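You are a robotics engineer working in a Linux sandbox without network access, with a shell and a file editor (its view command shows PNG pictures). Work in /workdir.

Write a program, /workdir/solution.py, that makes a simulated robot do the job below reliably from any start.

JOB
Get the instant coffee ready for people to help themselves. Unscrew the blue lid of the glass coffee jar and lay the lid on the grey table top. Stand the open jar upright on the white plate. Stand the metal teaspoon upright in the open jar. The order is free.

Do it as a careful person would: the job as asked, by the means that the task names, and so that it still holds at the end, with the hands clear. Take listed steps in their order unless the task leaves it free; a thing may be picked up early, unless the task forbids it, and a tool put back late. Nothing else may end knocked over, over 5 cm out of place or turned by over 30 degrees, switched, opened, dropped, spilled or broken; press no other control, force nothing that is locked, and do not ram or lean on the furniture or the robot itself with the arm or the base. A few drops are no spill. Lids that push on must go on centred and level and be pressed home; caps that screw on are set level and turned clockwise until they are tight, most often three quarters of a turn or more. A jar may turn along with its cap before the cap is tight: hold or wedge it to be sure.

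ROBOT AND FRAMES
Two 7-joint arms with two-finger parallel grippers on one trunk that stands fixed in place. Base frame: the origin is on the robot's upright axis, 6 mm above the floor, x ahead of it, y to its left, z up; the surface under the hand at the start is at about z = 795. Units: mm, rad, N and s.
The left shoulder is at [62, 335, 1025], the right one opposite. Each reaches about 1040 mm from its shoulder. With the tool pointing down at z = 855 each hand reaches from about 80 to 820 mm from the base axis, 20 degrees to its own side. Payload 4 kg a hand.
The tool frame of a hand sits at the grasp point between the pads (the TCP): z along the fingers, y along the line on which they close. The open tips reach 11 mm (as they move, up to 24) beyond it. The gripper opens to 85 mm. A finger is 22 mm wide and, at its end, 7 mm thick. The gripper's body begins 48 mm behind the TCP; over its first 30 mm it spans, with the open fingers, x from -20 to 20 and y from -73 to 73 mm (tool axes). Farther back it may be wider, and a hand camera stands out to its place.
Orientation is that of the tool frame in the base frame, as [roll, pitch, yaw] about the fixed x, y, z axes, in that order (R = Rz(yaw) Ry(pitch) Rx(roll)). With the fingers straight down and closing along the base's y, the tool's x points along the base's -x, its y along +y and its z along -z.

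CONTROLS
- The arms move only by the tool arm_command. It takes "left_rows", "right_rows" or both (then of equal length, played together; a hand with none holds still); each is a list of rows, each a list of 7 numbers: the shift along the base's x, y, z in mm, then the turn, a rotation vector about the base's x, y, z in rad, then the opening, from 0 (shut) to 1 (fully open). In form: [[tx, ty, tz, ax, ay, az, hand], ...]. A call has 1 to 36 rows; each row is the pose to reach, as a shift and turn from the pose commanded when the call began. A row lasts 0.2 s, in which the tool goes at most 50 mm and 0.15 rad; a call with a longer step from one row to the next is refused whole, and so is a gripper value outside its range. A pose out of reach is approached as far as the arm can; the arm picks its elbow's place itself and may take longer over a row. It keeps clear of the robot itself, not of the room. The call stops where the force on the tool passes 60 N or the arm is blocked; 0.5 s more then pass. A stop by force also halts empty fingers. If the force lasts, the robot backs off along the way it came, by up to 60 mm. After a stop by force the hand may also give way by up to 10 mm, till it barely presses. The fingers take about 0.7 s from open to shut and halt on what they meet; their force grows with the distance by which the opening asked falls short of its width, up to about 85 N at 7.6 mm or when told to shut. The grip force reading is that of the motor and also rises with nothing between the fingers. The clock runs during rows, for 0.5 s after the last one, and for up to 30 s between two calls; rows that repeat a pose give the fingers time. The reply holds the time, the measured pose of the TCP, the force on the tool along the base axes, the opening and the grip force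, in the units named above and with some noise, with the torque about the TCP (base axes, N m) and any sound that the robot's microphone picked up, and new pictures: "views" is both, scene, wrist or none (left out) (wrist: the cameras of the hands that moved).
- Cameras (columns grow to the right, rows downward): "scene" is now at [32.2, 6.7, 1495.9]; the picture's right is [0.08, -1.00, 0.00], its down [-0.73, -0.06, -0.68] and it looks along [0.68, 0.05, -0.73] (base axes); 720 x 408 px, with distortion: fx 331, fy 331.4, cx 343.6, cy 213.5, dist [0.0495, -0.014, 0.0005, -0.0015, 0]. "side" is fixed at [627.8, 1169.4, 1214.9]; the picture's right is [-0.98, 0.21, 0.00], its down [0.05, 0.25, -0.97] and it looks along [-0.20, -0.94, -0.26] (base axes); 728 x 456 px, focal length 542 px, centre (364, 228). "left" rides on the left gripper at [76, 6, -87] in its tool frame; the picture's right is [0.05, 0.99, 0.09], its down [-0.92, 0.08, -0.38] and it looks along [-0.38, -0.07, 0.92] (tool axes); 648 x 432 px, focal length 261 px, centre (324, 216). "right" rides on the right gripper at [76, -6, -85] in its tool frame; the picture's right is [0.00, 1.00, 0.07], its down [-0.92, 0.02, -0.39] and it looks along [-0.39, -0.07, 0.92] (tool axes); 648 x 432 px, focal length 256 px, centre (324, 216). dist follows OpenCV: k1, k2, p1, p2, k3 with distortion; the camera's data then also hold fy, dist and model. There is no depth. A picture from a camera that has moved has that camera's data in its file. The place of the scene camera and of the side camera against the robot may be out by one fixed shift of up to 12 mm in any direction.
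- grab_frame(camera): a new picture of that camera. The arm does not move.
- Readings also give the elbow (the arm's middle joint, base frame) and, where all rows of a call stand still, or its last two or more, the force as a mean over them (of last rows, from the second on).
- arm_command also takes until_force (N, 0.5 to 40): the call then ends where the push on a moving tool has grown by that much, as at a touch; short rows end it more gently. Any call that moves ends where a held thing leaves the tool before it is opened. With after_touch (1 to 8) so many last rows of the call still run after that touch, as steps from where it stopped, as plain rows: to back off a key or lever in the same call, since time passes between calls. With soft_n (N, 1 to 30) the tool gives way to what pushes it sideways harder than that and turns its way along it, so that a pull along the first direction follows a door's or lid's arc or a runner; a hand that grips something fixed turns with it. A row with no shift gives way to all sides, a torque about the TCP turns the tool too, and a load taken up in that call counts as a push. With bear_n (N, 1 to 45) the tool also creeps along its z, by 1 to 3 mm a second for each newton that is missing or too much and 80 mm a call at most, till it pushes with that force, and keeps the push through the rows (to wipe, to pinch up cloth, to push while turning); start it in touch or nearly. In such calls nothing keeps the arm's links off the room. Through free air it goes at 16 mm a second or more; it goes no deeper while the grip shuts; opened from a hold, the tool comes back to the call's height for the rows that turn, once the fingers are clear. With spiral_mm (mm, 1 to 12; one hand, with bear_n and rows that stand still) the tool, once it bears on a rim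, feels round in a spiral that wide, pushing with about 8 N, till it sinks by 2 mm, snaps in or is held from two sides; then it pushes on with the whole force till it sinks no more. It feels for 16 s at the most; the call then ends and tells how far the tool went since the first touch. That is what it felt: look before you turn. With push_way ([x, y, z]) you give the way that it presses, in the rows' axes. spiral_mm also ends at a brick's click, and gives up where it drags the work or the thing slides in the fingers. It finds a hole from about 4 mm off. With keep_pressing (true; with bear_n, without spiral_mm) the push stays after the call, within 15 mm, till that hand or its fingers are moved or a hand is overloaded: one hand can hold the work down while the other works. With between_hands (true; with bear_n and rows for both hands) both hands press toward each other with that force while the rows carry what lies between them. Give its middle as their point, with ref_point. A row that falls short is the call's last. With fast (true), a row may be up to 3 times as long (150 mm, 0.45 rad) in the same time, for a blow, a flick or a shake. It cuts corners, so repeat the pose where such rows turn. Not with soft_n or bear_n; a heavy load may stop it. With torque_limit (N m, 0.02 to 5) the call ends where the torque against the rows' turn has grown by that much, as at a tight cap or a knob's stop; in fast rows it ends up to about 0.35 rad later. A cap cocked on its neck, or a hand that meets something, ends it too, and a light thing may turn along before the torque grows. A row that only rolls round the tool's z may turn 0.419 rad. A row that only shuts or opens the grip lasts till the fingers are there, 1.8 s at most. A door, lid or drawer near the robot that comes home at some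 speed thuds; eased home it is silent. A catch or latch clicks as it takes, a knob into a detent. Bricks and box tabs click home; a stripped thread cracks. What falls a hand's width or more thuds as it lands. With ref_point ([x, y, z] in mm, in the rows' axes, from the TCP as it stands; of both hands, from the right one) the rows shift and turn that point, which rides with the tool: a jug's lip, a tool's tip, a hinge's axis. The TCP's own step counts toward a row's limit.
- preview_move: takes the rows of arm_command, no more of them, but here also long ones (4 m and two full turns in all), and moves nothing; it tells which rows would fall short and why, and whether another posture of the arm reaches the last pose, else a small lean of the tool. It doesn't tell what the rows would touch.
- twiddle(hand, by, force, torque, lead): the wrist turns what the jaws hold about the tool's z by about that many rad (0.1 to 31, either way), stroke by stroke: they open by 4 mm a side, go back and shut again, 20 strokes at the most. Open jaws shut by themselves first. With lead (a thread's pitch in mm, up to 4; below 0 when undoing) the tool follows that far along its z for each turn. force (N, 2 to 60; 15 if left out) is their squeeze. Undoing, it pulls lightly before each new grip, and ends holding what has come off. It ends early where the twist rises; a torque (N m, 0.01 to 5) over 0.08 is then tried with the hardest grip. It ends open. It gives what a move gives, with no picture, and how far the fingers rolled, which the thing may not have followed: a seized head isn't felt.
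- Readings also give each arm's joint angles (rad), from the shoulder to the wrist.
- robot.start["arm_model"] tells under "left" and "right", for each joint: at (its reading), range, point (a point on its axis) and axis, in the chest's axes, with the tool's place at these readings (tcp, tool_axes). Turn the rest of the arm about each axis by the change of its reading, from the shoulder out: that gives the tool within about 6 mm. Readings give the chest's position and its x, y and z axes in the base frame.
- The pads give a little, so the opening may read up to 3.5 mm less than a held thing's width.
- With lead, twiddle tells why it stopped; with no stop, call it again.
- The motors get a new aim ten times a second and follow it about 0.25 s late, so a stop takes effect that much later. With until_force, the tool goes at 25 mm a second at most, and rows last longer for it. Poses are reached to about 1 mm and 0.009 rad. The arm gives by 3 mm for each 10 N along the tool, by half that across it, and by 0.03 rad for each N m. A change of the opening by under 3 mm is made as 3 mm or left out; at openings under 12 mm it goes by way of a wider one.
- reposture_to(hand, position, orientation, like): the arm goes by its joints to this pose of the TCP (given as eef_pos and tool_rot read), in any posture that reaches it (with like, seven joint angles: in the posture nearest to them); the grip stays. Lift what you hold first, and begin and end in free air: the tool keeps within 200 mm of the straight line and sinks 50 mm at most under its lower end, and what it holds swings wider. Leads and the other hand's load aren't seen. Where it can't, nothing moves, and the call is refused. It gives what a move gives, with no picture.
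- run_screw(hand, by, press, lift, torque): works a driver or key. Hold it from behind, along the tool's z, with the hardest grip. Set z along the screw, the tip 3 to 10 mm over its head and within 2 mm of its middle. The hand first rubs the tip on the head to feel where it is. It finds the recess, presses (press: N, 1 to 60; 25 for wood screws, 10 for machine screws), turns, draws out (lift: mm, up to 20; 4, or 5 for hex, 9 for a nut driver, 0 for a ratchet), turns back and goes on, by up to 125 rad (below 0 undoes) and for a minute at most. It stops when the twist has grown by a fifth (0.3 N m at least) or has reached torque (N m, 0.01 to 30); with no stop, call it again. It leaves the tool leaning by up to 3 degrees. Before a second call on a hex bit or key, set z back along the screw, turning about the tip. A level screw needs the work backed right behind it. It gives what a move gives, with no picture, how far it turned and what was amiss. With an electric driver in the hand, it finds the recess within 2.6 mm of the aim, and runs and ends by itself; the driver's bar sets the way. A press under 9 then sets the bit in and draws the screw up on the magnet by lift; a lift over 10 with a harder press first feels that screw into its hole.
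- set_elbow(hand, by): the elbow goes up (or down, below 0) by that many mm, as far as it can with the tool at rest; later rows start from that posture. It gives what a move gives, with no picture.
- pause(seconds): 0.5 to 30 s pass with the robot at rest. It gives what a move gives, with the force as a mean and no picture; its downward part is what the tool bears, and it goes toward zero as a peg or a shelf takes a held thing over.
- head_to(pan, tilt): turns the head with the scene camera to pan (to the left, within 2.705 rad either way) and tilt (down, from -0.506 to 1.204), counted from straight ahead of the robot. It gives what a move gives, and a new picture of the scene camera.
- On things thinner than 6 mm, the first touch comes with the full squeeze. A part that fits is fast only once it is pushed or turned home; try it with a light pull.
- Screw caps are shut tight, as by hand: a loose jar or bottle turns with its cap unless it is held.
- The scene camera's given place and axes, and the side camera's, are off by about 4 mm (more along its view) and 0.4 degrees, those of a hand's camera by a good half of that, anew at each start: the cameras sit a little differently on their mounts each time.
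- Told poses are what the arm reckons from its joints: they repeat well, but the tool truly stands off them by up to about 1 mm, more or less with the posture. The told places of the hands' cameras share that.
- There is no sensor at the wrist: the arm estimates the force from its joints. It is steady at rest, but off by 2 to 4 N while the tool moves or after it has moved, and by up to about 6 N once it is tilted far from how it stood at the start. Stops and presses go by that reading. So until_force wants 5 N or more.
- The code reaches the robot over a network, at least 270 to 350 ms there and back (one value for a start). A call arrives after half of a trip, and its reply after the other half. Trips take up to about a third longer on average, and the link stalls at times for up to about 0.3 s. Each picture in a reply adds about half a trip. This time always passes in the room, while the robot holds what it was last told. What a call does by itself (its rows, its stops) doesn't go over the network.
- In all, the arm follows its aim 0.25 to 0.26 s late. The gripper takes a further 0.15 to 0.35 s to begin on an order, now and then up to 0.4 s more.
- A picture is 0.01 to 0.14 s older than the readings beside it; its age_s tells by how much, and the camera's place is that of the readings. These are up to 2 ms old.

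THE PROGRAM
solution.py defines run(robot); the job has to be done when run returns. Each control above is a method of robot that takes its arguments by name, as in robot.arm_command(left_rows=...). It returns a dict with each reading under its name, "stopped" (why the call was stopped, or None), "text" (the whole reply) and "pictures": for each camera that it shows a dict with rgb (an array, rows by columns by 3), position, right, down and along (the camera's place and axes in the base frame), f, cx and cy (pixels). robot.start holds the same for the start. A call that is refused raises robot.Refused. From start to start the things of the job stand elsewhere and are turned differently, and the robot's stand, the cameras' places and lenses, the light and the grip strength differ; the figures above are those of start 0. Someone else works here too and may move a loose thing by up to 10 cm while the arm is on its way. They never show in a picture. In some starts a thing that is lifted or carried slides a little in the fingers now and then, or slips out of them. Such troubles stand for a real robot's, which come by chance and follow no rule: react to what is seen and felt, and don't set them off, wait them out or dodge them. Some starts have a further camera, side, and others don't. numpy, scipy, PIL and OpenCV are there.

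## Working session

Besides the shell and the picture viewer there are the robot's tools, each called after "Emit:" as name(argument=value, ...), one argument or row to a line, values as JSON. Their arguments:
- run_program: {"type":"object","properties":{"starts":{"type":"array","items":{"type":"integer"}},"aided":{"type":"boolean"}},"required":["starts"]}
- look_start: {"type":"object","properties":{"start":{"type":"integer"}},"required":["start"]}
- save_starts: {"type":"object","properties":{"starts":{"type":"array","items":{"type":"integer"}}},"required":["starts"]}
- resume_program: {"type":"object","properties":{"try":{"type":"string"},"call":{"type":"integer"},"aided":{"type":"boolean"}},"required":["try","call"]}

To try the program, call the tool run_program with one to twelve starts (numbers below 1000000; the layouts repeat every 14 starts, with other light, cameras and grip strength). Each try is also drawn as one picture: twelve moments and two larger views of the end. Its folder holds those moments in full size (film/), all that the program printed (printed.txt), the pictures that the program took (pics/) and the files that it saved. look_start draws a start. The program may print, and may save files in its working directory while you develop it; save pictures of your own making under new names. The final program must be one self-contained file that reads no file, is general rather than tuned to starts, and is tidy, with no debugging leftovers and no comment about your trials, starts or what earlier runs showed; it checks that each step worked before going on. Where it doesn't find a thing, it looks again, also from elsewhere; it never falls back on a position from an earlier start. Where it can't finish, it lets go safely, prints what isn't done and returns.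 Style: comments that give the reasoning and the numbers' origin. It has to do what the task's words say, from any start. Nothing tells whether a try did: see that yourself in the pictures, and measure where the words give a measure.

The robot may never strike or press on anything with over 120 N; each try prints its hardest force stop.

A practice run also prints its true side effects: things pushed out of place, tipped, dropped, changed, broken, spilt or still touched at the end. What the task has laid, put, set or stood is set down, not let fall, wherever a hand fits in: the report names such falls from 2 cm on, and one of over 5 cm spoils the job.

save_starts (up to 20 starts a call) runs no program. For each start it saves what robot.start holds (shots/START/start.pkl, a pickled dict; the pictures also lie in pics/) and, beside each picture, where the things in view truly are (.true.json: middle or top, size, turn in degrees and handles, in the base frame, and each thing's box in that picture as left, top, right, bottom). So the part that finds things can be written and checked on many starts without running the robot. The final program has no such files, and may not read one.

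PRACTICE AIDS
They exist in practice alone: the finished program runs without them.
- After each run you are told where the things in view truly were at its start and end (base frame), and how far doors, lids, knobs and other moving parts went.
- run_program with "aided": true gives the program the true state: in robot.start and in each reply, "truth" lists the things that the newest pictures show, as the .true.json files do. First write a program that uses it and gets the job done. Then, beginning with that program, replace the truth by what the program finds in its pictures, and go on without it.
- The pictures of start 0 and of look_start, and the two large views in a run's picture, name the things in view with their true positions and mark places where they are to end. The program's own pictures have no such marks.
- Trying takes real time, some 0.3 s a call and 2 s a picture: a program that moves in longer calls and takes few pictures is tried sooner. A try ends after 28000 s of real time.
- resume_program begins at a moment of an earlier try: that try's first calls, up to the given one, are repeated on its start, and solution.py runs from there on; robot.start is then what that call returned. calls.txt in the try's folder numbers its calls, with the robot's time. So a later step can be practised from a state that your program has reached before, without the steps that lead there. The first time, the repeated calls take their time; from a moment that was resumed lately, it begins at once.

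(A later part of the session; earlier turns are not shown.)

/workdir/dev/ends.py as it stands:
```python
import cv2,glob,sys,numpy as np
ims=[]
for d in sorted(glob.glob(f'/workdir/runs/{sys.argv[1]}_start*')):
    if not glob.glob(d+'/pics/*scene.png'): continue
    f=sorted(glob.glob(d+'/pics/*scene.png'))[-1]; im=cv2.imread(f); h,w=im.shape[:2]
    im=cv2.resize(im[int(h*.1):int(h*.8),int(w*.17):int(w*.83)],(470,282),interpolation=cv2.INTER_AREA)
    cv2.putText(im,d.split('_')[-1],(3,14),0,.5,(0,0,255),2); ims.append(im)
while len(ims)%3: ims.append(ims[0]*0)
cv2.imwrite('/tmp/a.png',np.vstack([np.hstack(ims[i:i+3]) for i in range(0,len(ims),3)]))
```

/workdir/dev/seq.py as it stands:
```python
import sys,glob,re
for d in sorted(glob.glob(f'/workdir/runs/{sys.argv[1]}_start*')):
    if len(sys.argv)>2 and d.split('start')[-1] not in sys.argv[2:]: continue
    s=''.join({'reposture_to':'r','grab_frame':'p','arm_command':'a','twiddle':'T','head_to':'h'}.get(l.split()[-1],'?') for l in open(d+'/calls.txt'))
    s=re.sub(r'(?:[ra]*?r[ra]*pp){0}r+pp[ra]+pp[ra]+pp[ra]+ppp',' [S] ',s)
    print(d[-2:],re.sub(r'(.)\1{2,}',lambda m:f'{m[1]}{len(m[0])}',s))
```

Emit:
run_program(
  starts=[162,163,165,166,167,168,169,170,171,172,173,174],
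)

```text
start 162: the program ran to its end; ended at 389 s after 136 calls; force stops 0; side effects: none; picture: runs/065_start162/film.png
truly, at the start (base frame, mm): coffee jar middle [757.0, -220.0, 872.0], turned -164.0 degrees; sorting table top top [496.0, -26.0, 790.0], turned -94.0 degrees; side plate middle [691.0, -9.0, 800.0], turned -67.0 degrees; teaspoon middle [598.0, -363.0, 797.0], turned 166.0 degrees; requisition form middle [384.0, 111.0, 791.0], its own corners [[260.0, 237.0, 791.0], [231.0, 23.0, 791.0], [508.0, -14.0, 791.0], [537.0, 200.0, 791.0]], 100% lying open; blank paper block middle [342.0, -459.0, 805.0], turned -90.0 degrees; original contract middle [365.0, -164.0, 792.0], turned -92.0 degrees
truly, at the end (base frame, mm): coffee jar middle [693.0, -8.0, 878.0], turned -139.0 degrees; sorting table top top [496.0, -26.0, 790.0], turned -94.0 degrees; side plate middle [691.0, -9.0, 800.0], turned -67.0 degrees; teaspoon middle [690.0, -16.0, 880.0], turned -60.0 degrees; mug middle [637.0, -477.0, 838.0], turned -144.0 degrees; blank paper block middle [342.0, -459.0, 805.0], turned -90.0 degrees; circular middle [401.0, 381.0, 791.0], its own corners [[262.0, 490.0, 791.0], [260.0, 274.0, 791.0], [539.0, 271.0, 791.0], [541.0, 487.0, 791.0]], 100% lying open; lid middle [646.0, 292.0, 803.0], turned 159.0 degrees
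Done: the lid lies on the table, and the jar stands on the plate with the spoon in it.

start 163: the program ran to its end; ended at 395 s after 135 calls; force stops 0; side effects: none; picture: runs/065_start163/film.png
truly, at the start (base frame, mm): coffee jar middle [632.0, -65.0, 872.0], turned -165.0 degrees; sorting table top top [454.0, -9.0, 790.0], turned -91.0 degrees; side plate middle [646.0, 331.0, 800.0], turned -25.0 degrees; teaspoon middle [601.0, -222.0, 797.0], turned 165.0 degrees; requisition form middle [336.0, 123.0, 790.0], its own corners [[206.0, 242.0, 790.0], [188.0, 27.0, 790.0], [466.0, 4.0, 790.0], [484.0, 219.0, 790.0]], 100% lying open; lid middle [632.0, -65.0, 944.0], turned -85.0 degrees; original contract middle [405.0, -151.0, 792.0], turned -97.0 degrees
truly, at the end (base frame, mm): coffee jar middle [647.0, 330.0, 878.0], turned -140.0 degrees; sorting table top top [454.0, -9.0, 790.0], turned -91.0 degrees; side plate middle [646.0, 331.0, 800.0], turned -25.0 degrees; teaspoon middle [643.0, 324.0, 881.0], turned -54.0 degrees; blank paper block middle [378.0, -471.0, 805.0], turned -89.0 degrees; mug middle [665.0, -424.0, 838.0], turned -136.0 degrees; lid middle [589.0, -315.0, 803.0], turned -43.0 degrees; circular middle [340.0, 393.0, 790.0], its own corners [[196.0, 496.0, 790.0], [204.0, 280.0, 790.0], [483.0, 291.0, 790.0], [475.0, 506.0, 790.0]], 100% lying open
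Done: the lid lies on the table, and the jar stands on the plate with the spoon in it.

start 165: the program ran to its end; ended at 659 s after 237 calls; force stops 0; side effects: none; picture: runs/065_start165/film.png
truly, at the start (base frame, mm): coffee jar middle [713.0, 47.0, 878.0], turned -147.0 degrees; sorting table top top [492.0, 92.0, 796.0], turned -85.0 degrees; side plate middle [627.0, 460.0, 806.0], turned -12.0 degrees; teaspoon middle [762.0, -126.0, 803.0], turned -53.0 degrees; original contract middle [494.0, -38.0, 798.0], turned -79.0 degrees; requisition form middle [361.0, 210.0, 797.0], its own corners [[219.0, 315.0, 797.0], [224.0, 99.0, 797.0], [503.0, 106.0, 797.0], [498.0, 322.0, 797.0]], 100% lying open
truly, at the end (base frame, mm): coffee jar middle [626.0, 456.0, 884.0], turned -147.0 degrees; sorting table top top [492.0, 92.0, 796.0], turned -85.0 degrees; side plate middle [627.0, 460.0, 806.0], turned -12.0 degrees; teaspoon middle [623.0, 443.0, 890.0], turned -2.0 degrees; blank paper block middle [515.0, -310.0, 811.0], turned -78.0 degrees; circular middle [335.0, 479.0, 797.0], its own corners [[182.0, 566.0, 797.0], [213.0, 352.0, 797.0], [489.0, 393.0, 797.0], [458.0, 606.0, 797.0]], 100% lying open
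Setback: stopped (right hand): the held thing left the tool; the commanded pose is now the measured one
Setback: stopped (right hand): the held thing left the tool; the commanded pose is now the measured one
Done: the lid lies on the table, and the jar stands on the plate with the spoon in it.

start 166: the program ran to its end; ended at 407 s after 137 calls; force stops 0; side effects: none; picture: runs/065_start166/film.png
truly, at the start (base frame, mm): coffee jar middle [724.0, -82.0, 877.0], turned -116.0 degrees; sorting table top top [610.0, -96.0, 796.0], turned -97.0 degrees; side plate middle [804.0, 267.0, 806.0], turned 74.0 degrees; teaspoon middle [770.0, -281.0, 803.0], turned 128.0 degrees; requisition form middle [507.0, 47.0, 796.0], its own corners [[391.0, 180.0, 796.0], [349.0, -32.0, 796.0], [623.0, -85.0, 796.0], [665.0, 127.0, 796.0]], 100% lying open; circular middle [540.0, 315.0, 796.0], its own corners [[408.0, 433.0, 796.0], [393.0, 217.0, 796.0], [672.0, 198.0, 796.0], [687.0, 413.0, 796.0]], 100% lying open
truly, at the end (base frame, mm): coffee jar middle [806.0, 268.0, 883.0], turned -90.0 degrees; sorting table top top [610.0, -96.0, 796.0], turned -97.0 degrees; side plate middle [804.0, 267.0, 806.0], turned 74.0 degrees; teaspoon middle [810.0, 264.0, 889.0], turned -33.0 degrees; blank paper block middle [418.0, -545.0, 811.0], turned -98.0 degrees; circular middle [540.0, 315.0, 796.0], its own corners [[408.0, 433.0, 796.0], [393.0, 217.0, 796.0], [672.0, 198.0, 796.0], [687.0, 413.0, 796.0]], 100% lying open; original contract middle [508.0, -266.0, 798.0], turned -118.0 degrees; mug middle [713.0, -593.0, 843.0], turned -46.0 degrees
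Done: the lid lies on the table, and the jar stands on the plate with the spoon in it.

start 167: the program ran to its end; ended at 409 s after 144 calls; force stops 0; side effects: none; picture: runs/065_start167/film.png
truly, at the start (base frame, mm): coffee jar middle [684.0, -80.0, 883.0], turned -60.0 degrees; sorting table top top [513.0, 0.0, 801.0], turned -94.0 degrees; side plate middle [717.0, 375.0, 811.0], turned 169.0 degrees; teaspoon middle [603.0, -205.0, 808.0], turned 82.0 degrees; original contract middle [422.0, -108.0, 803.0], turned -95.0 degrees; requisition form middle [404.0, 139.0, 802.0], its own corners [[282.0, 266.0, 802.0], [250.0, 53.0, 802.0], [526.0, 12.0, 802.0], [558.0, 225.0, 802.0]], 100% lying open; lid middle [684.0, -80.0, 955.0], turned -46.0 degrees
truly, at the end (base frame, mm): coffee jar middle [719.0, 377.0, 889.0], turned -34.0 degrees; sorting table top top [513.0, 0.0, 801.0], turned -94.0 degrees; side plate middle [717.0, 375.0, 811.0], turned 169.0 degrees; teaspoon middle [722.0, 373.0, 890.0], turned -113.0 degrees; blank paper block middle [380.0, -446.0, 816.0], turned -101.0 degrees; circular middle [425.0, 408.0, 802.0], its own corners [[288.0, 520.0, 802.0], [283.0, 304.0, 802.0], [562.0, 297.0, 802.0], [567.0, 512.0, 802.0]], 100% lying open; mug middle [717.0, -366.0, 849.0], turned -90.0 degrees
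Done: the lid lies on the table, and the jar stands on the plate with the spoon in it.

start 168: the program ran to its end; ended at 394 s after 139 calls; force stops 0; side effects: none; picture: runs/065_start168/film.png
truly, at the start (base frame, mm): coffee jar middle [738.0, 64.0, 876.0], turned -178.0 degrees; sorting table top top [524.0, 60.0, 795.0], turned -85.0 degrees; side plate middle [694.0, 361.0, 804.0], turned 163.0 degrees; teaspoon middle [661.0, -61.0, 802.0], turned 92.0 degrees; requisition form middle [394.0, 180.0, 795.0], its own corners [[253.0, 287.0, 795.0], [255.0, 71.0, 795.0], [534.0, 74.0, 795.0], [532.0, 290.0, 795.0]], 100% lying open; original contract middle [461.0, -126.0, 796.0], turned -76.0 degrees; lid middle [738.0, 64.0, 948.0], turned -178.0 degrees; blank paper block middle [422.0, -409.0, 809.0], turned -89.0 degrees; mug middle [681.0, -306.0, 842.0], turned -92.0 degrees; circular middle [372.0, 449.0, 795.0], its own corners [[220.0, 538.0, 795.0], [248.0, 324.0, 795.0], [525.0, 361.0, 795.0], [496.0, 575.0, 795.0]], 100% lying open
truly, at the end (base frame, mm): coffee jar middle [697.0, 359.0, 882.0], turned -160.0 degrees; sorting table top top [524.0, 60.0, 795.0], turned -85.0 degrees; side plate middle [694.0, 361.0, 804.0], turned 163.0 degrees; teaspoon middle [700.0, 354.0, 886.0], turned -118.0 degrees; blank paper block middle [422.0, -409.0, 809.0], turned -89.0 degrees; circular middle [372.0, 449.0, 795.0], its own corners [[220.0, 538.0, 795.0], [248.0, 324.0, 795.0], [525.0, 361.0, 795.0], [496.0, 575.0, 795.0]], 100% lying open; mug middle [681.0, -306.0, 842.0], turned -92.0 degrees
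Done: the lid lies on the table, and the jar stands on the plate with the spoon in it.

start 169: the program ran to its end; ended at 569 s after 201 calls; force stops 0; side effects: none; picture: runs/065_start169/film.png
truly, at the start (base frame, mm): coffee jar middle [573.0, 147.0, 885.0], turned -58.0 degrees; sorting table top top [462.0, -41.0, 803.0], turned -89.0 degrees; side plate middle [636.0, 339.0, 813.0], turned 102.0 degrees; teaspoon middle [623.0, -104.0, 810.0], turned -3.0 degrees; lid middle [572.0, 147.0, 957.0], turned -58.0 degrees; requisition form middle [340.0, 88.0, 803.0], its own corners [[207.0, 203.0, 803.0], [195.0, -12.0, 804.0], [473.0, -28.0, 803.0], [486.0, 187.0, 803.0]], 100% lying open; original contract middle [393.0, -192.0, 805.0], turned -87.0 degrees; circular middle [337.0, 358.0, 803.0], its own corners [[191.0, 456.0, 803.0], [205.0, 241.0, 803.0], [483.0, 259.0, 803.0], [470.0, 474.0, 803.0]], 100% lying open
truly, at the end (base frame, mm): coffee jar middle [631.0, 349.0, 891.0], turned -37.0 degrees; sorting table top top [462.0, -41.0, 803.0], turned -89.0 degrees; side plate middle [636.0, 339.0, 813.0], turned 102.0 degrees; teaspoon middle [631.0, 345.0, 892.0], turned -82.0 degrees; blank paper block middle [366.0, -436.0, 818.0], turned -84.0 degrees; mug middle [715.0, -423.0, 851.0], turned -64.0 degrees; circular middle [337.0, 358.0, 803.0], its own corners [[191.0, 456.0, 803.0], [205.0, 241.0, 803.0], [483.0, 259.0, 803.0], [470.0, 474.0, 803.0]], 100% lying open
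Setback: stopped (right hand): the held thing left the tool; the commanded pose is now the measured one
Setback: stopped in row 5 (right hand): the held thing left the tool; the commanded pose is now the measured one
Done: the lid lies on the table, and the jar stands on the plate with the spoon in it.

start 170: the program ran to its end; ended at 486 s after 166 calls; force stops 0; side effects: none; picture: runs/065_start170/film.png
truly, at the start (base frame, mm): coffee jar middle [643.0, 52.0, 889.0], turned -67.0 degrees; sorting table top top [502.0, -31.0, 808.0], turned -96.0 degrees; side plate middle [709.0, 257.0, 818.0], turned 179.0 degrees; teaspoon middle [728.0, -281.0, 815.0], turned 107.0 degrees; requisition form middle [397.0, 111.0, 808.0], its own corners [[279.0, 242.0, 808.0], [241.0, 30.0, 808.0], [515.0, -20.0, 808.0], [554.0, 193.0, 808.0]], 100% lying open; lid middle [643.0, 52.0, 961.0], turned -67.0 degrees; original contract middle [384.0, -181.0, 810.0], turned -106.0 degrees; circular middle [426.0, 380.0, 808.0], its own corners [[293.0, 495.0, 808.0], [281.0, 280.0, 808.0], [560.0, 264.0, 808.0], [572.0, 480.0, 808.0]], 100% lying open
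truly, at the end (base frame, mm): coffee jar middle [711.0, 257.0, 896.0], turned -50.0 degrees; sorting table top top [502.0, -31.0, 808.0], turned -96.0 degrees; side plate middle [709.0, 257.0, 818.0], turned 179.0 degrees; teaspoon middle [711.0, 254.0, 901.0], turned -88.0 degrees; mug middle [643.0, -465.0, 855.0], turned -37.0 degrees; circular middle [426.0, 380.0, 808.0], its own corners [[293.0, 495.0, 808.0], [281.0, 280.0, 808.0], [560.0, 264.0, 808.0], [572.0, 480.0, 808.0]], 100% lying open; blank paper block middle [335.0, -474.0, 823.0], turned -101.0 degrees
Setback: the fingers missed the spoon
Done: the lid lies on the table, and the jar stands on the plate with the spoon in it.

start 171: the program ran to its end; ended at 374 s after 134 calls; force stops 0; side effects: none; picture: runs/065_start171/film.png
truly, at the start (base frame, mm): coffee jar middle [490.0, 115.0, 883.0], turned 179.0 degrees; sorting table top top [542.0, -1.0, 801.0], turned 85.0 degrees; side plate middle [325.0, -136.0, 811.0], turned -96.0 degrees; teaspoon middle [304.0, 31.0, 808.0], turned 53.0 degrees; lid middle [490.0, 115.0, 955.0], turned -124.0 degrees; mug middle [421.0, 503.0, 849.0], turned 65.0 degrees
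truly, at the end (base frame, mm): coffee jar middle [327.0, -136.0, 889.0], turned -155.0 degrees; sorting table top top [542.0, -1.0, 801.0], turned 85.0 degrees; side plate middle [325.0, -136.0, 811.0], turned -96.0 degrees; teaspoon middle [331.0, -133.0, 890.0], turned 143.0 degrees; mug middle [421.0, 503.0, 849.0], turned 65.0 degrees; circular middle [627.0, -410.0, 801.0], its own corners [[763.0, -523.0, 801.0], [770.0, -307.0, 801.0], [491.0, -297.0, 801.0], [484.0, -513.0, 801.0]], 100% lying open; blank paper block middle [692.0, 455.0, 816.0], turned 85.0 degrees
Done: the lid lies on the table, and the jar stands on the plate with the spoon in it.

start 172: the program ran to its end; ended at 365 s after 132 calls; force stops 0; side effects: none; picture: runs/065_start172/film.png
truly, at the start (base frame, mm): coffee jar middle [678.0, -154.0, 889.0], turned -7.0 degrees; sorting table top top [457.0, -55.0, 808.0], turned -91.0 degrees; side plate middle [663.0, 181.0, 818.0], turned -128.0 degrees; teaspoon middle [531.0, -125.0, 815.0], turned 70.0 degrees; requisition form middle [339.0, 77.0, 808.0], its own corners [[210.0, 197.0, 808.0], [191.0, -19.0, 808.0], [469.0, -43.0, 808.0], [488.0, 172.0, 808.0]], 100% lying open; lid middle [678.0, -154.0, 962.0], turned 10.0 degrees; original contract middle [354.0, -268.0, 810.0], turned -72.0 degrees; circular middle [344.0, 347.0, 808.0], its own corners [[201.0, 450.0, 808.0], [208.0, 234.0, 808.0], [487.0, 244.0, 808.0], [479.0, 460.0, 808.0]], 100% lying open
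truly, at the end (base frame, mm): coffee jar middle [662.0, 176.0, 896.0], turned 0.0 degrees; sorting table top top [457.0, -55.0, 808.0], turned -91.0 degrees; side plate middle [663.0, 181.0, 818.0], turned -128.0 degrees; teaspoon middle [654.0, 170.0, 896.0], turned -143.0 degrees; mug middle [598.0, -566.0, 855.0], turned -135.0 degrees; lid middle [591.0, 346.0, 821.0], turned -33.0 degrees; blank paper block middle [318.0, -520.0, 823.0], turned -82.0 degrees; circular middle [344.0, 347.0, 808.0], its own corners [[201.0, 450.0, 808.0], [208.0, 234.0, 808.0], [487.0, 244.0, 808.0], [479.0, 460.0, 808.0]], 100% lying open; original contract middle [354.0, -268.0, 810.0], turned -72.0 degrees
Done: the lid lies on the table, and the jar stands on the plate with the spoon in it.

start 173: the program ran to its end; ended at 453 s after 163 calls; force stops 0; side effects: none; picture: runs/065_start173/film.png
truly, at the start (base frame, mm): coffee jar middle [436.0, 226.0, 881.0], turned 20.0 degrees; sorting table top top [597.0, -17.0, 799.0], turned 87.0 degrees; side plate middle [430.0, -225.0, 809.0], turned 99.0 degrees; teaspoon middle [413.0, 70.0, 806.0], turned 104.0 degrees; lid middle [436.0, 226.0, 954.0], turned 108.0 degrees; mug middle [433.0, 394.0, 847.0], turned 81.0 degrees
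truly, at the end (base frame, mm): coffee jar middle [430.0, -228.0, 887.0], turned 12.0 degrees; sorting table top top [597.0, -17.0, 799.0], turned 87.0 degrees; side plate middle [430.0, -225.0, 809.0], turned 99.0 degrees; teaspoon middle [435.0, -225.0, 892.0], turned 156.0 degrees; mug middle [433.0, 394.0, 847.0], turned 81.0 degrees; circular middle [697.0, -422.0, 800.0], its own corners [[837.0, -530.0, 799.0], [836.0, -314.0, 800.0], [557.0, -315.0, 799.0], [558.0, -531.0, 799.0]], 100% lying open
Setback: the fingers missed the spoon
Done: the lid lies on the table, and the jar stands on the plate with the spoon in it.

start 174: the program ran to its end; ended at 403 s after 139 calls; force stops 0; side effects: none; picture: runs/065_start174/film.png
truly, at the start (base frame, mm): coffee jar middle [743.0, -47.0, 889.0], turned -55.0 degrees; sorting table top top [529.0, 14.0, 808.0], turned -93.0 degrees; side plate middle [748.0, 311.0, 817.0], turned -140.0 degrees; teaspoon middle [665.0, -260.0, 815.0], turned -125.0 degrees; requisition form middle [415.0, 150.0, 808.0], its own corners [[290.0, 274.0, 808.0], [264.0, 59.0, 808.0], [541.0, 26.0, 808.0], [567.0, 241.0, 808.0]], 100% lying open; original contract middle [405.0, -110.0, 809.0], turned -94.0 degrees; lid middle [743.0, -47.0, 962.0], turned -2.0 degrees; circular middle [429.0, 420.0, 808.0], its own corners [[289.0, 527.0, 808.0], [290.0, 311.0, 808.0], [569.0, 312.0, 808.0], [568.0, 528.0, 808.0]], 100% lying open; blank paper block middle [386.0, -443.0, 822.0], turned -93.0 degrees
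truly, at the end (base frame, mm): coffee jar middle [751.0, 310.0, 895.0], turned -38.0 degrees; sorting table top top [529.0, 14.0, 808.0], turned -93.0 degrees; side plate middle [748.0, 311.0, 817.0], turned -140.0 degrees; teaspoon middle [754.0, 300.0, 900.0], turned -68.0 degrees; mug middle [657.0, -447.0, 855.0], turned -36.0 degrees; blank paper block middle [386.0, -443.0, 822.0], turned -93.0 degrees; circular middle [429.0, 420.0, 808.0], its own corners [[289.0, 527.0, 808.0], [290.0, 311.0, 808.0], [569.0, 312.0, 808.0], [568.0, 528.0, 808.0]], 100% lying open
Done: the lid lies on the table, and the jar stands on the plate with the spoon in it.
```

```bash
cd /workdir && cmp solution.py dev/final_065.py && echo same && python dev/ends.py 065 && python dev/seq.py 065 165 169 170 173 | cut -c1-400 | head -80
```

```text
same
65 h [S] r3papa5rpaaTa3ra9ra [S] rrpa3ra7 [S] r5papa4rrpa8 [S] rpa7rara [S] rpa7rara5r5ppaapa6rrara [S] 
69 h [S] r3papa5rrpaaTa3ra7raarpa8 [S] rpa7rara [S] rpara7ra [S] rpara6rara5r5ppaapa6rrara [S] 
70 h [S] r4papa5rpaaTa3ra7raarpa8 [S] rpara7ra [S] rpara6rara5r4ppaapa6rara [S] 
73 h [S] r3papaarpaaTa3rra7raarpa8 [S] rpa8ra [S] rpara6rara5r3ppaapa6rara [S] 
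```

```bash
cd /workdir && cat dev/ends.py; cat dev/seq.py
```

```text
import cv2,glob,sys,numpy as np
ims=[]
for d in sorted(glob.glob(f'/workdir/runs/{sys.argv[1]}_start*')):
    if not glob.glob(d+'/pics/*scene.png'): continue
    f=sorted(glob.glob(d+'/pics/*scene.png'))[-1]; im=cv2.imread(f); h,w=im.shape[:2]
    im=cv2.resize(im[int(h*.1):int(h*.8),int(w*.17):int(w*.83)],(470,282),interpolation=cv2.INTER_AREA)
    cv2.putText(im,d.split('_')[-1],(3,14),0,.5,(0,0,255),2); ims.append(im)
while len(ims)%3: ims.append(ims[0]*0)
cv2.imwrite('/tmp/a.png',np.vstack([np.hstack(ims[i:i+3]) for i in range(0,len(ims),3)]))
import sys,glob,re
for d in sorted(glob.glob(f'/workdir/runs/{sys.argv[1]}_start*')):
    if len(sys.argv)>2 and d.split('start')[-1] not in sys.argv[2:]: continue
    s=''.join({'reposture_to':'r','grab_frame':'p','arm_command':'a','twiddle':'T','head_to':'h'}.get(l.split()[-1],'?') for l in open(d+'/calls.txt'))
    s=re.sub(r'(?:[ra]*?r[ra]*pp){0}r+pp[ra]+pp[ra]+pp[ra]+ppp',' [S] ',s)
    print(d[-2:],re.sub(r'(.)\1{2,}',lambda m:f'{m[1]}{len(m[0])}',s))
```

View /tmp/a.png

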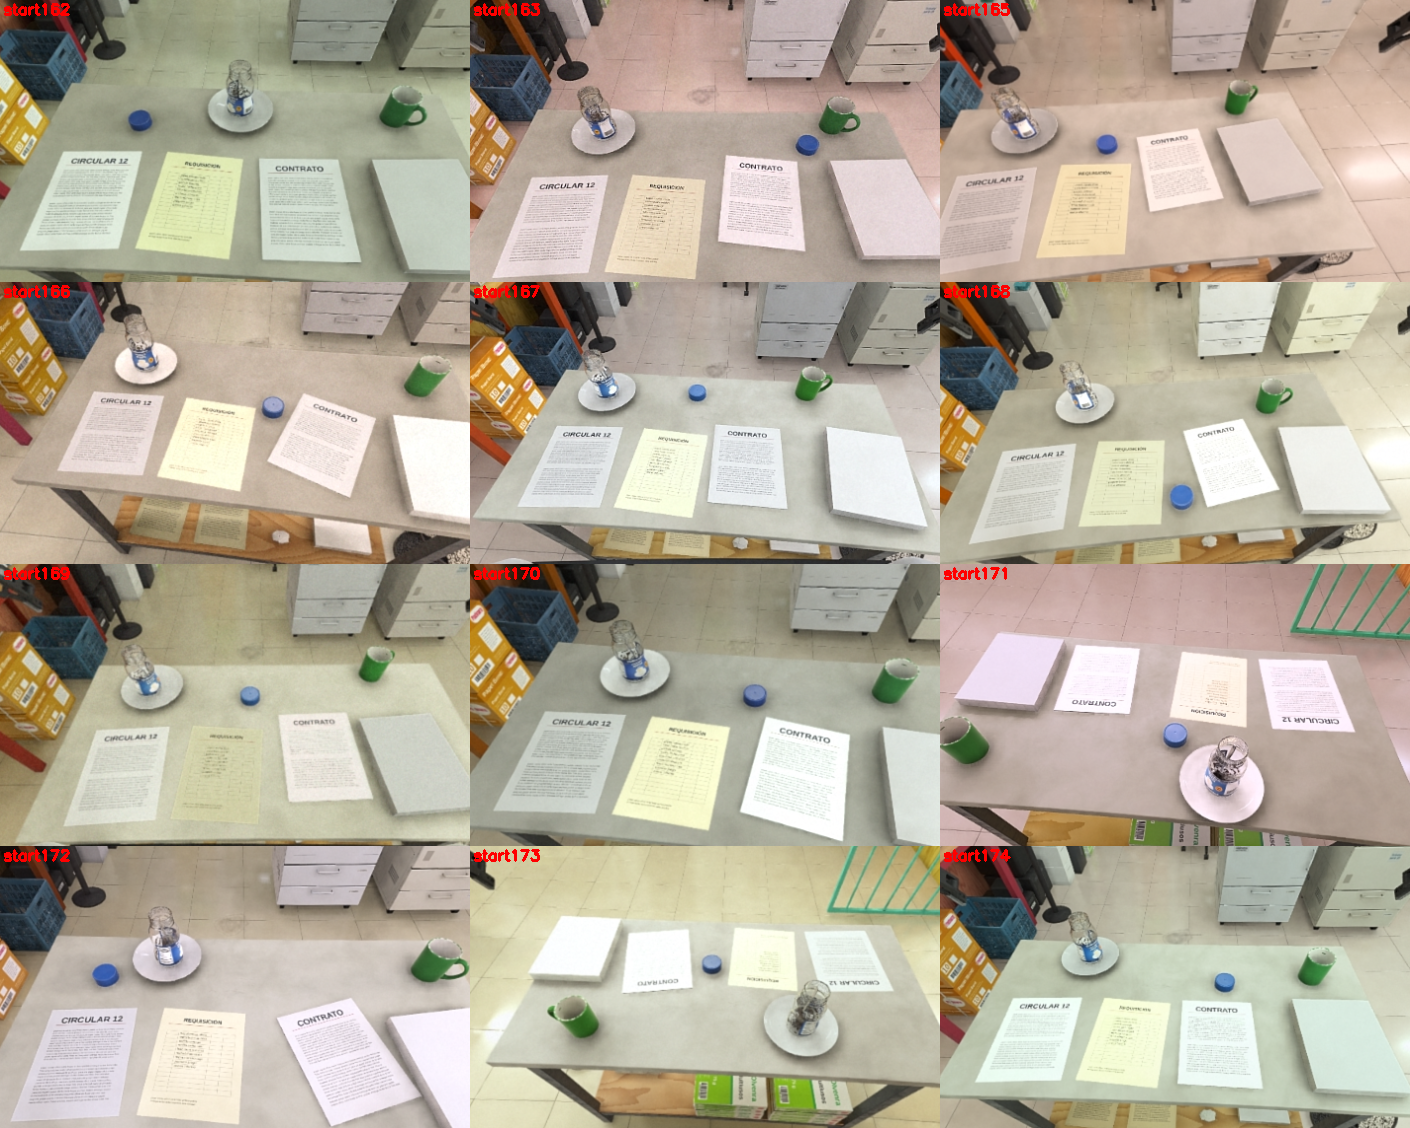

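```bash
cd /workdir && cat runs/065_start165/printed.txt; sed -n 20,125p runs/065_start165/calls.txt | tr '\n' ';' | tr -s ' '; echo; ls runs/065_start165/pics | grep png | tr '\n' ' '; echo; ls runs/065_start165/film; echo; ls runs/065_start169/pics | grep png | tr '\n' ' '
```

```text
Setback: stopped (right hand): the held thing left the tool; the commanded pose is now the measured one
Setback: stopped (right hand): the held thing left the tool; the commanded pose is now the measured one
Done: the lid lies on the table, and the jar stands on the plate with the spoon in it.
20 46.2 s grab_frame;21 76.9 s reposture_to;22 81.2 s reposture_to;23 84.7 s reposture_to;24 85.1 s grab_frame;25 89.3 s arm_command;26 89.7 s grab_frame;27 94.1 s arm_command;28 95.9 s arm_command;29 97.7 s arm_command;30 100.2 s arm_command;31 105.2 s arm_command;32 109.0 s reposture_to;33 109.4 s grab_frame;34 111.0 s arm_command;35 113.4 s arm_command;36 140.7 s twiddle;37 142.0 s arm_command;38 144.3 s arm_command;39 145.3 s arm_command;40 149.8 s reposture_to;41 151.7 s arm_command;42 153.4 s arm_command;43 155.1 s arm_command;44 157.5 s arm_command;45 159.1 s arm_command;46 161.4 s arm_command;47 163.1 s arm_command;48 165.0 s arm_command;49 166.5 s arm_command;50 172.2 s reposture_to;51 174.2 s arm_command;52 177.8 s reposture_to;53 182.1 s reposture_to;54 184.8 s reposture_to;55 189.3 s reposture_to;56 193.8 s reposture_to;57 194.2 s grab_frame;58 194.8 s grab_frame;59 197.1 s reposture_to;60 199.4 s reposture_to;61 199.8 s grab_frame;62 200.4 s grab_frame;63 203.0 s reposture_to;64 205.4 s reposture_to;65 205.8 s grab_frame;66 206.4 s grab_frame;67 209.5 s reposture_to;68 212.5 s reposture_to;69 212.9 s grab_frame;70 213.5 s grab_frame;71 214.4 s grab_frame;72 234.0 s reposture_to;73 237.6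 s reposture_to;74 238.0 s grab_frame;75 241.7 s arm_command;76 244.3 s arm_command;77 245.6 s arm_command;78 250.4 s reposture_to;79 251.9 s arm_command;80 258.0 s arm_command;81 259.9 s arm_command;82 261.8 s arm_command;83 263.7 s arm_command;84 265.6 s arm_command;85 266.7 s arm_command;86 268.2 s reposture_to;87 270.6 s reposture_to;88 274.0 s reposture_to;89 275.5 s reposture_to;90 280.0 s reposture_to;91 284.5 s reposture_to;92 284.9 s grab_frame;93 285.5 s grab_frame;94 287.9 s reposture_to;95 290.3 s reposture_to;96 290.6 s grab_frame;97 291.2 s grab_frame;98 293.8 s reposture_to;99 296.5 s reposture_to;100 296.9 s grab_frame;101 297.4 s grab_frame;102 300.5 s reposture_to;103 303.3 s reposture_to;104 303.7 s grab_frame;105 304.3 s grab_frame;106 305.2 s grab_frame;107 324.9 s reposture_to;108 329.3 s reposture_to;109 332.2 s reposture_to;110 334.0 s reposture_to;111 335.5 s reposture_to;112 335.9 s grab_frame;113 339.9 s arm_command;114 340.3 s grab_frame;115 344.3 s arm_command;116 346.2 s arm_command;117 347.9 s arm_command;118 353.6 s arm_command;119 355.5 s reposture_to;120 358.3 s reposture_to;121 358.7 s grab_frame;122 364.8 s arm_command;123 366.7 s arm_command;124 369.1 s arm_command;125 370.8 s arm_command;
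000_left.png 000_right.png 000_scene.png 000_side.png 001_scene.png 009_left.png 010_right.png 014_left.png 015_right.png 019_left.png 020_right.png 024_left.png 025_right.png 026_scene.png 032_left.png 034_left.png 044_right.png 075_left.png 076_right.png 079_left.png 080_right.png 084_left.png 085_right.png 088_left.png 089_right.png 090_scene.png 094_right.png 115_left.png 116_right.png 119_left.png 120_right.png 124_left.png 125_right.png 128_left.png 129_right.png 130_scene.png 137_left.png 139_left.png 147_right.png 167_left.png 168_right.png 171_left.png 172_right.png 175_left.png 176_right.png 179_left.png 180_right.png 181_scene.png 183_right.png 199_left.png 200_right.png 203_left.png 204_right.png 208_left.png 209_right.png 212_left.png 213_right.png 214_scene.png 216_right.png 239_right.png 240_left.png 243_left.png 259_left.png 260_right.png 263_left.png 264_right.png 267_left.png 268_right.png 271_left.png 272_right.png 273_scene.png 
00_0s.png
01_25s.png
02_46s.png
03_96s.png
04_150s.png
05_194s.png
06_250s.png
07_305s.png
08_386s.png
09_475s.png
10_571s.png
11_659s.png

000_left.png 000_right.png 000_scene.png 000_side.png 001_scene.png 010_left.png 011_right.png 015_left.png 016_right.png 020_left.png 021_right.png 025_left.png 026_right.png 027_scene.png 033_left.png 035_left.png 046_right.png 071_right.png 091_left.png 092_right.png 096_left.png 097_right.png 100_left.png 101_right.png 105_left.png 106_right.png 107_scene.png 110_right.png 126_left.png 127_right.png 130_left.png 131_right.png 135_left.png 136_right.png 139_left.png 140_right.png 141_scene.png 144_right.png 159_left.png 160_right.png 164_left.png 165_right.png 168_left.png 169_right.png 172_left.png 173_right.png 174_scene.png 176_right.png 200_right.png 201_left.png 205_left.png 220_left.png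 221_right.png 224_left.png 225_right.png 229_left.png 230_right.png 233_left.png 234_right.png 235_scene.png 
```

View /workdir/runs/065_start165/film.png

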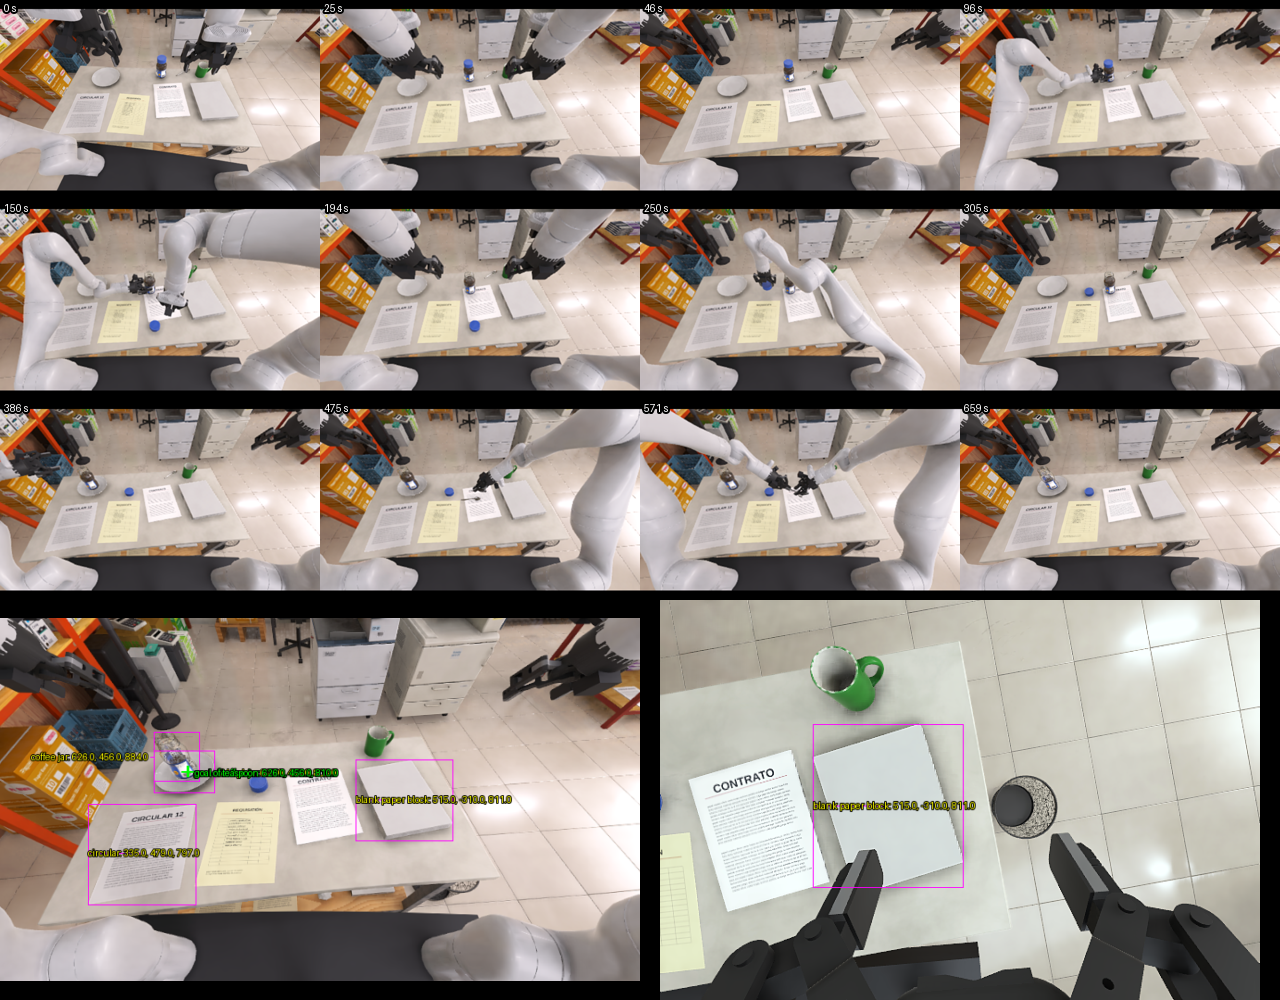

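```bash
cd /workdir && python - <<'E'
import cv2,numpy as np
a=[cv2.imread(f'runs/065_start165/film/{n}.png') for n in ('04_150s','09_475s')]
b=[cv2.imread(f'runs/065_start169/pics/{n}_scene.png') for n in ('141','174')]
h,w=a[0].shape[:2]
cv2.imwrite('/tmp/b.png',np.vstack([np.hstack(a),np.hstack([cv2.resize(x,(w,h)) for x in b])]))
E
```

```text
(no output)
```

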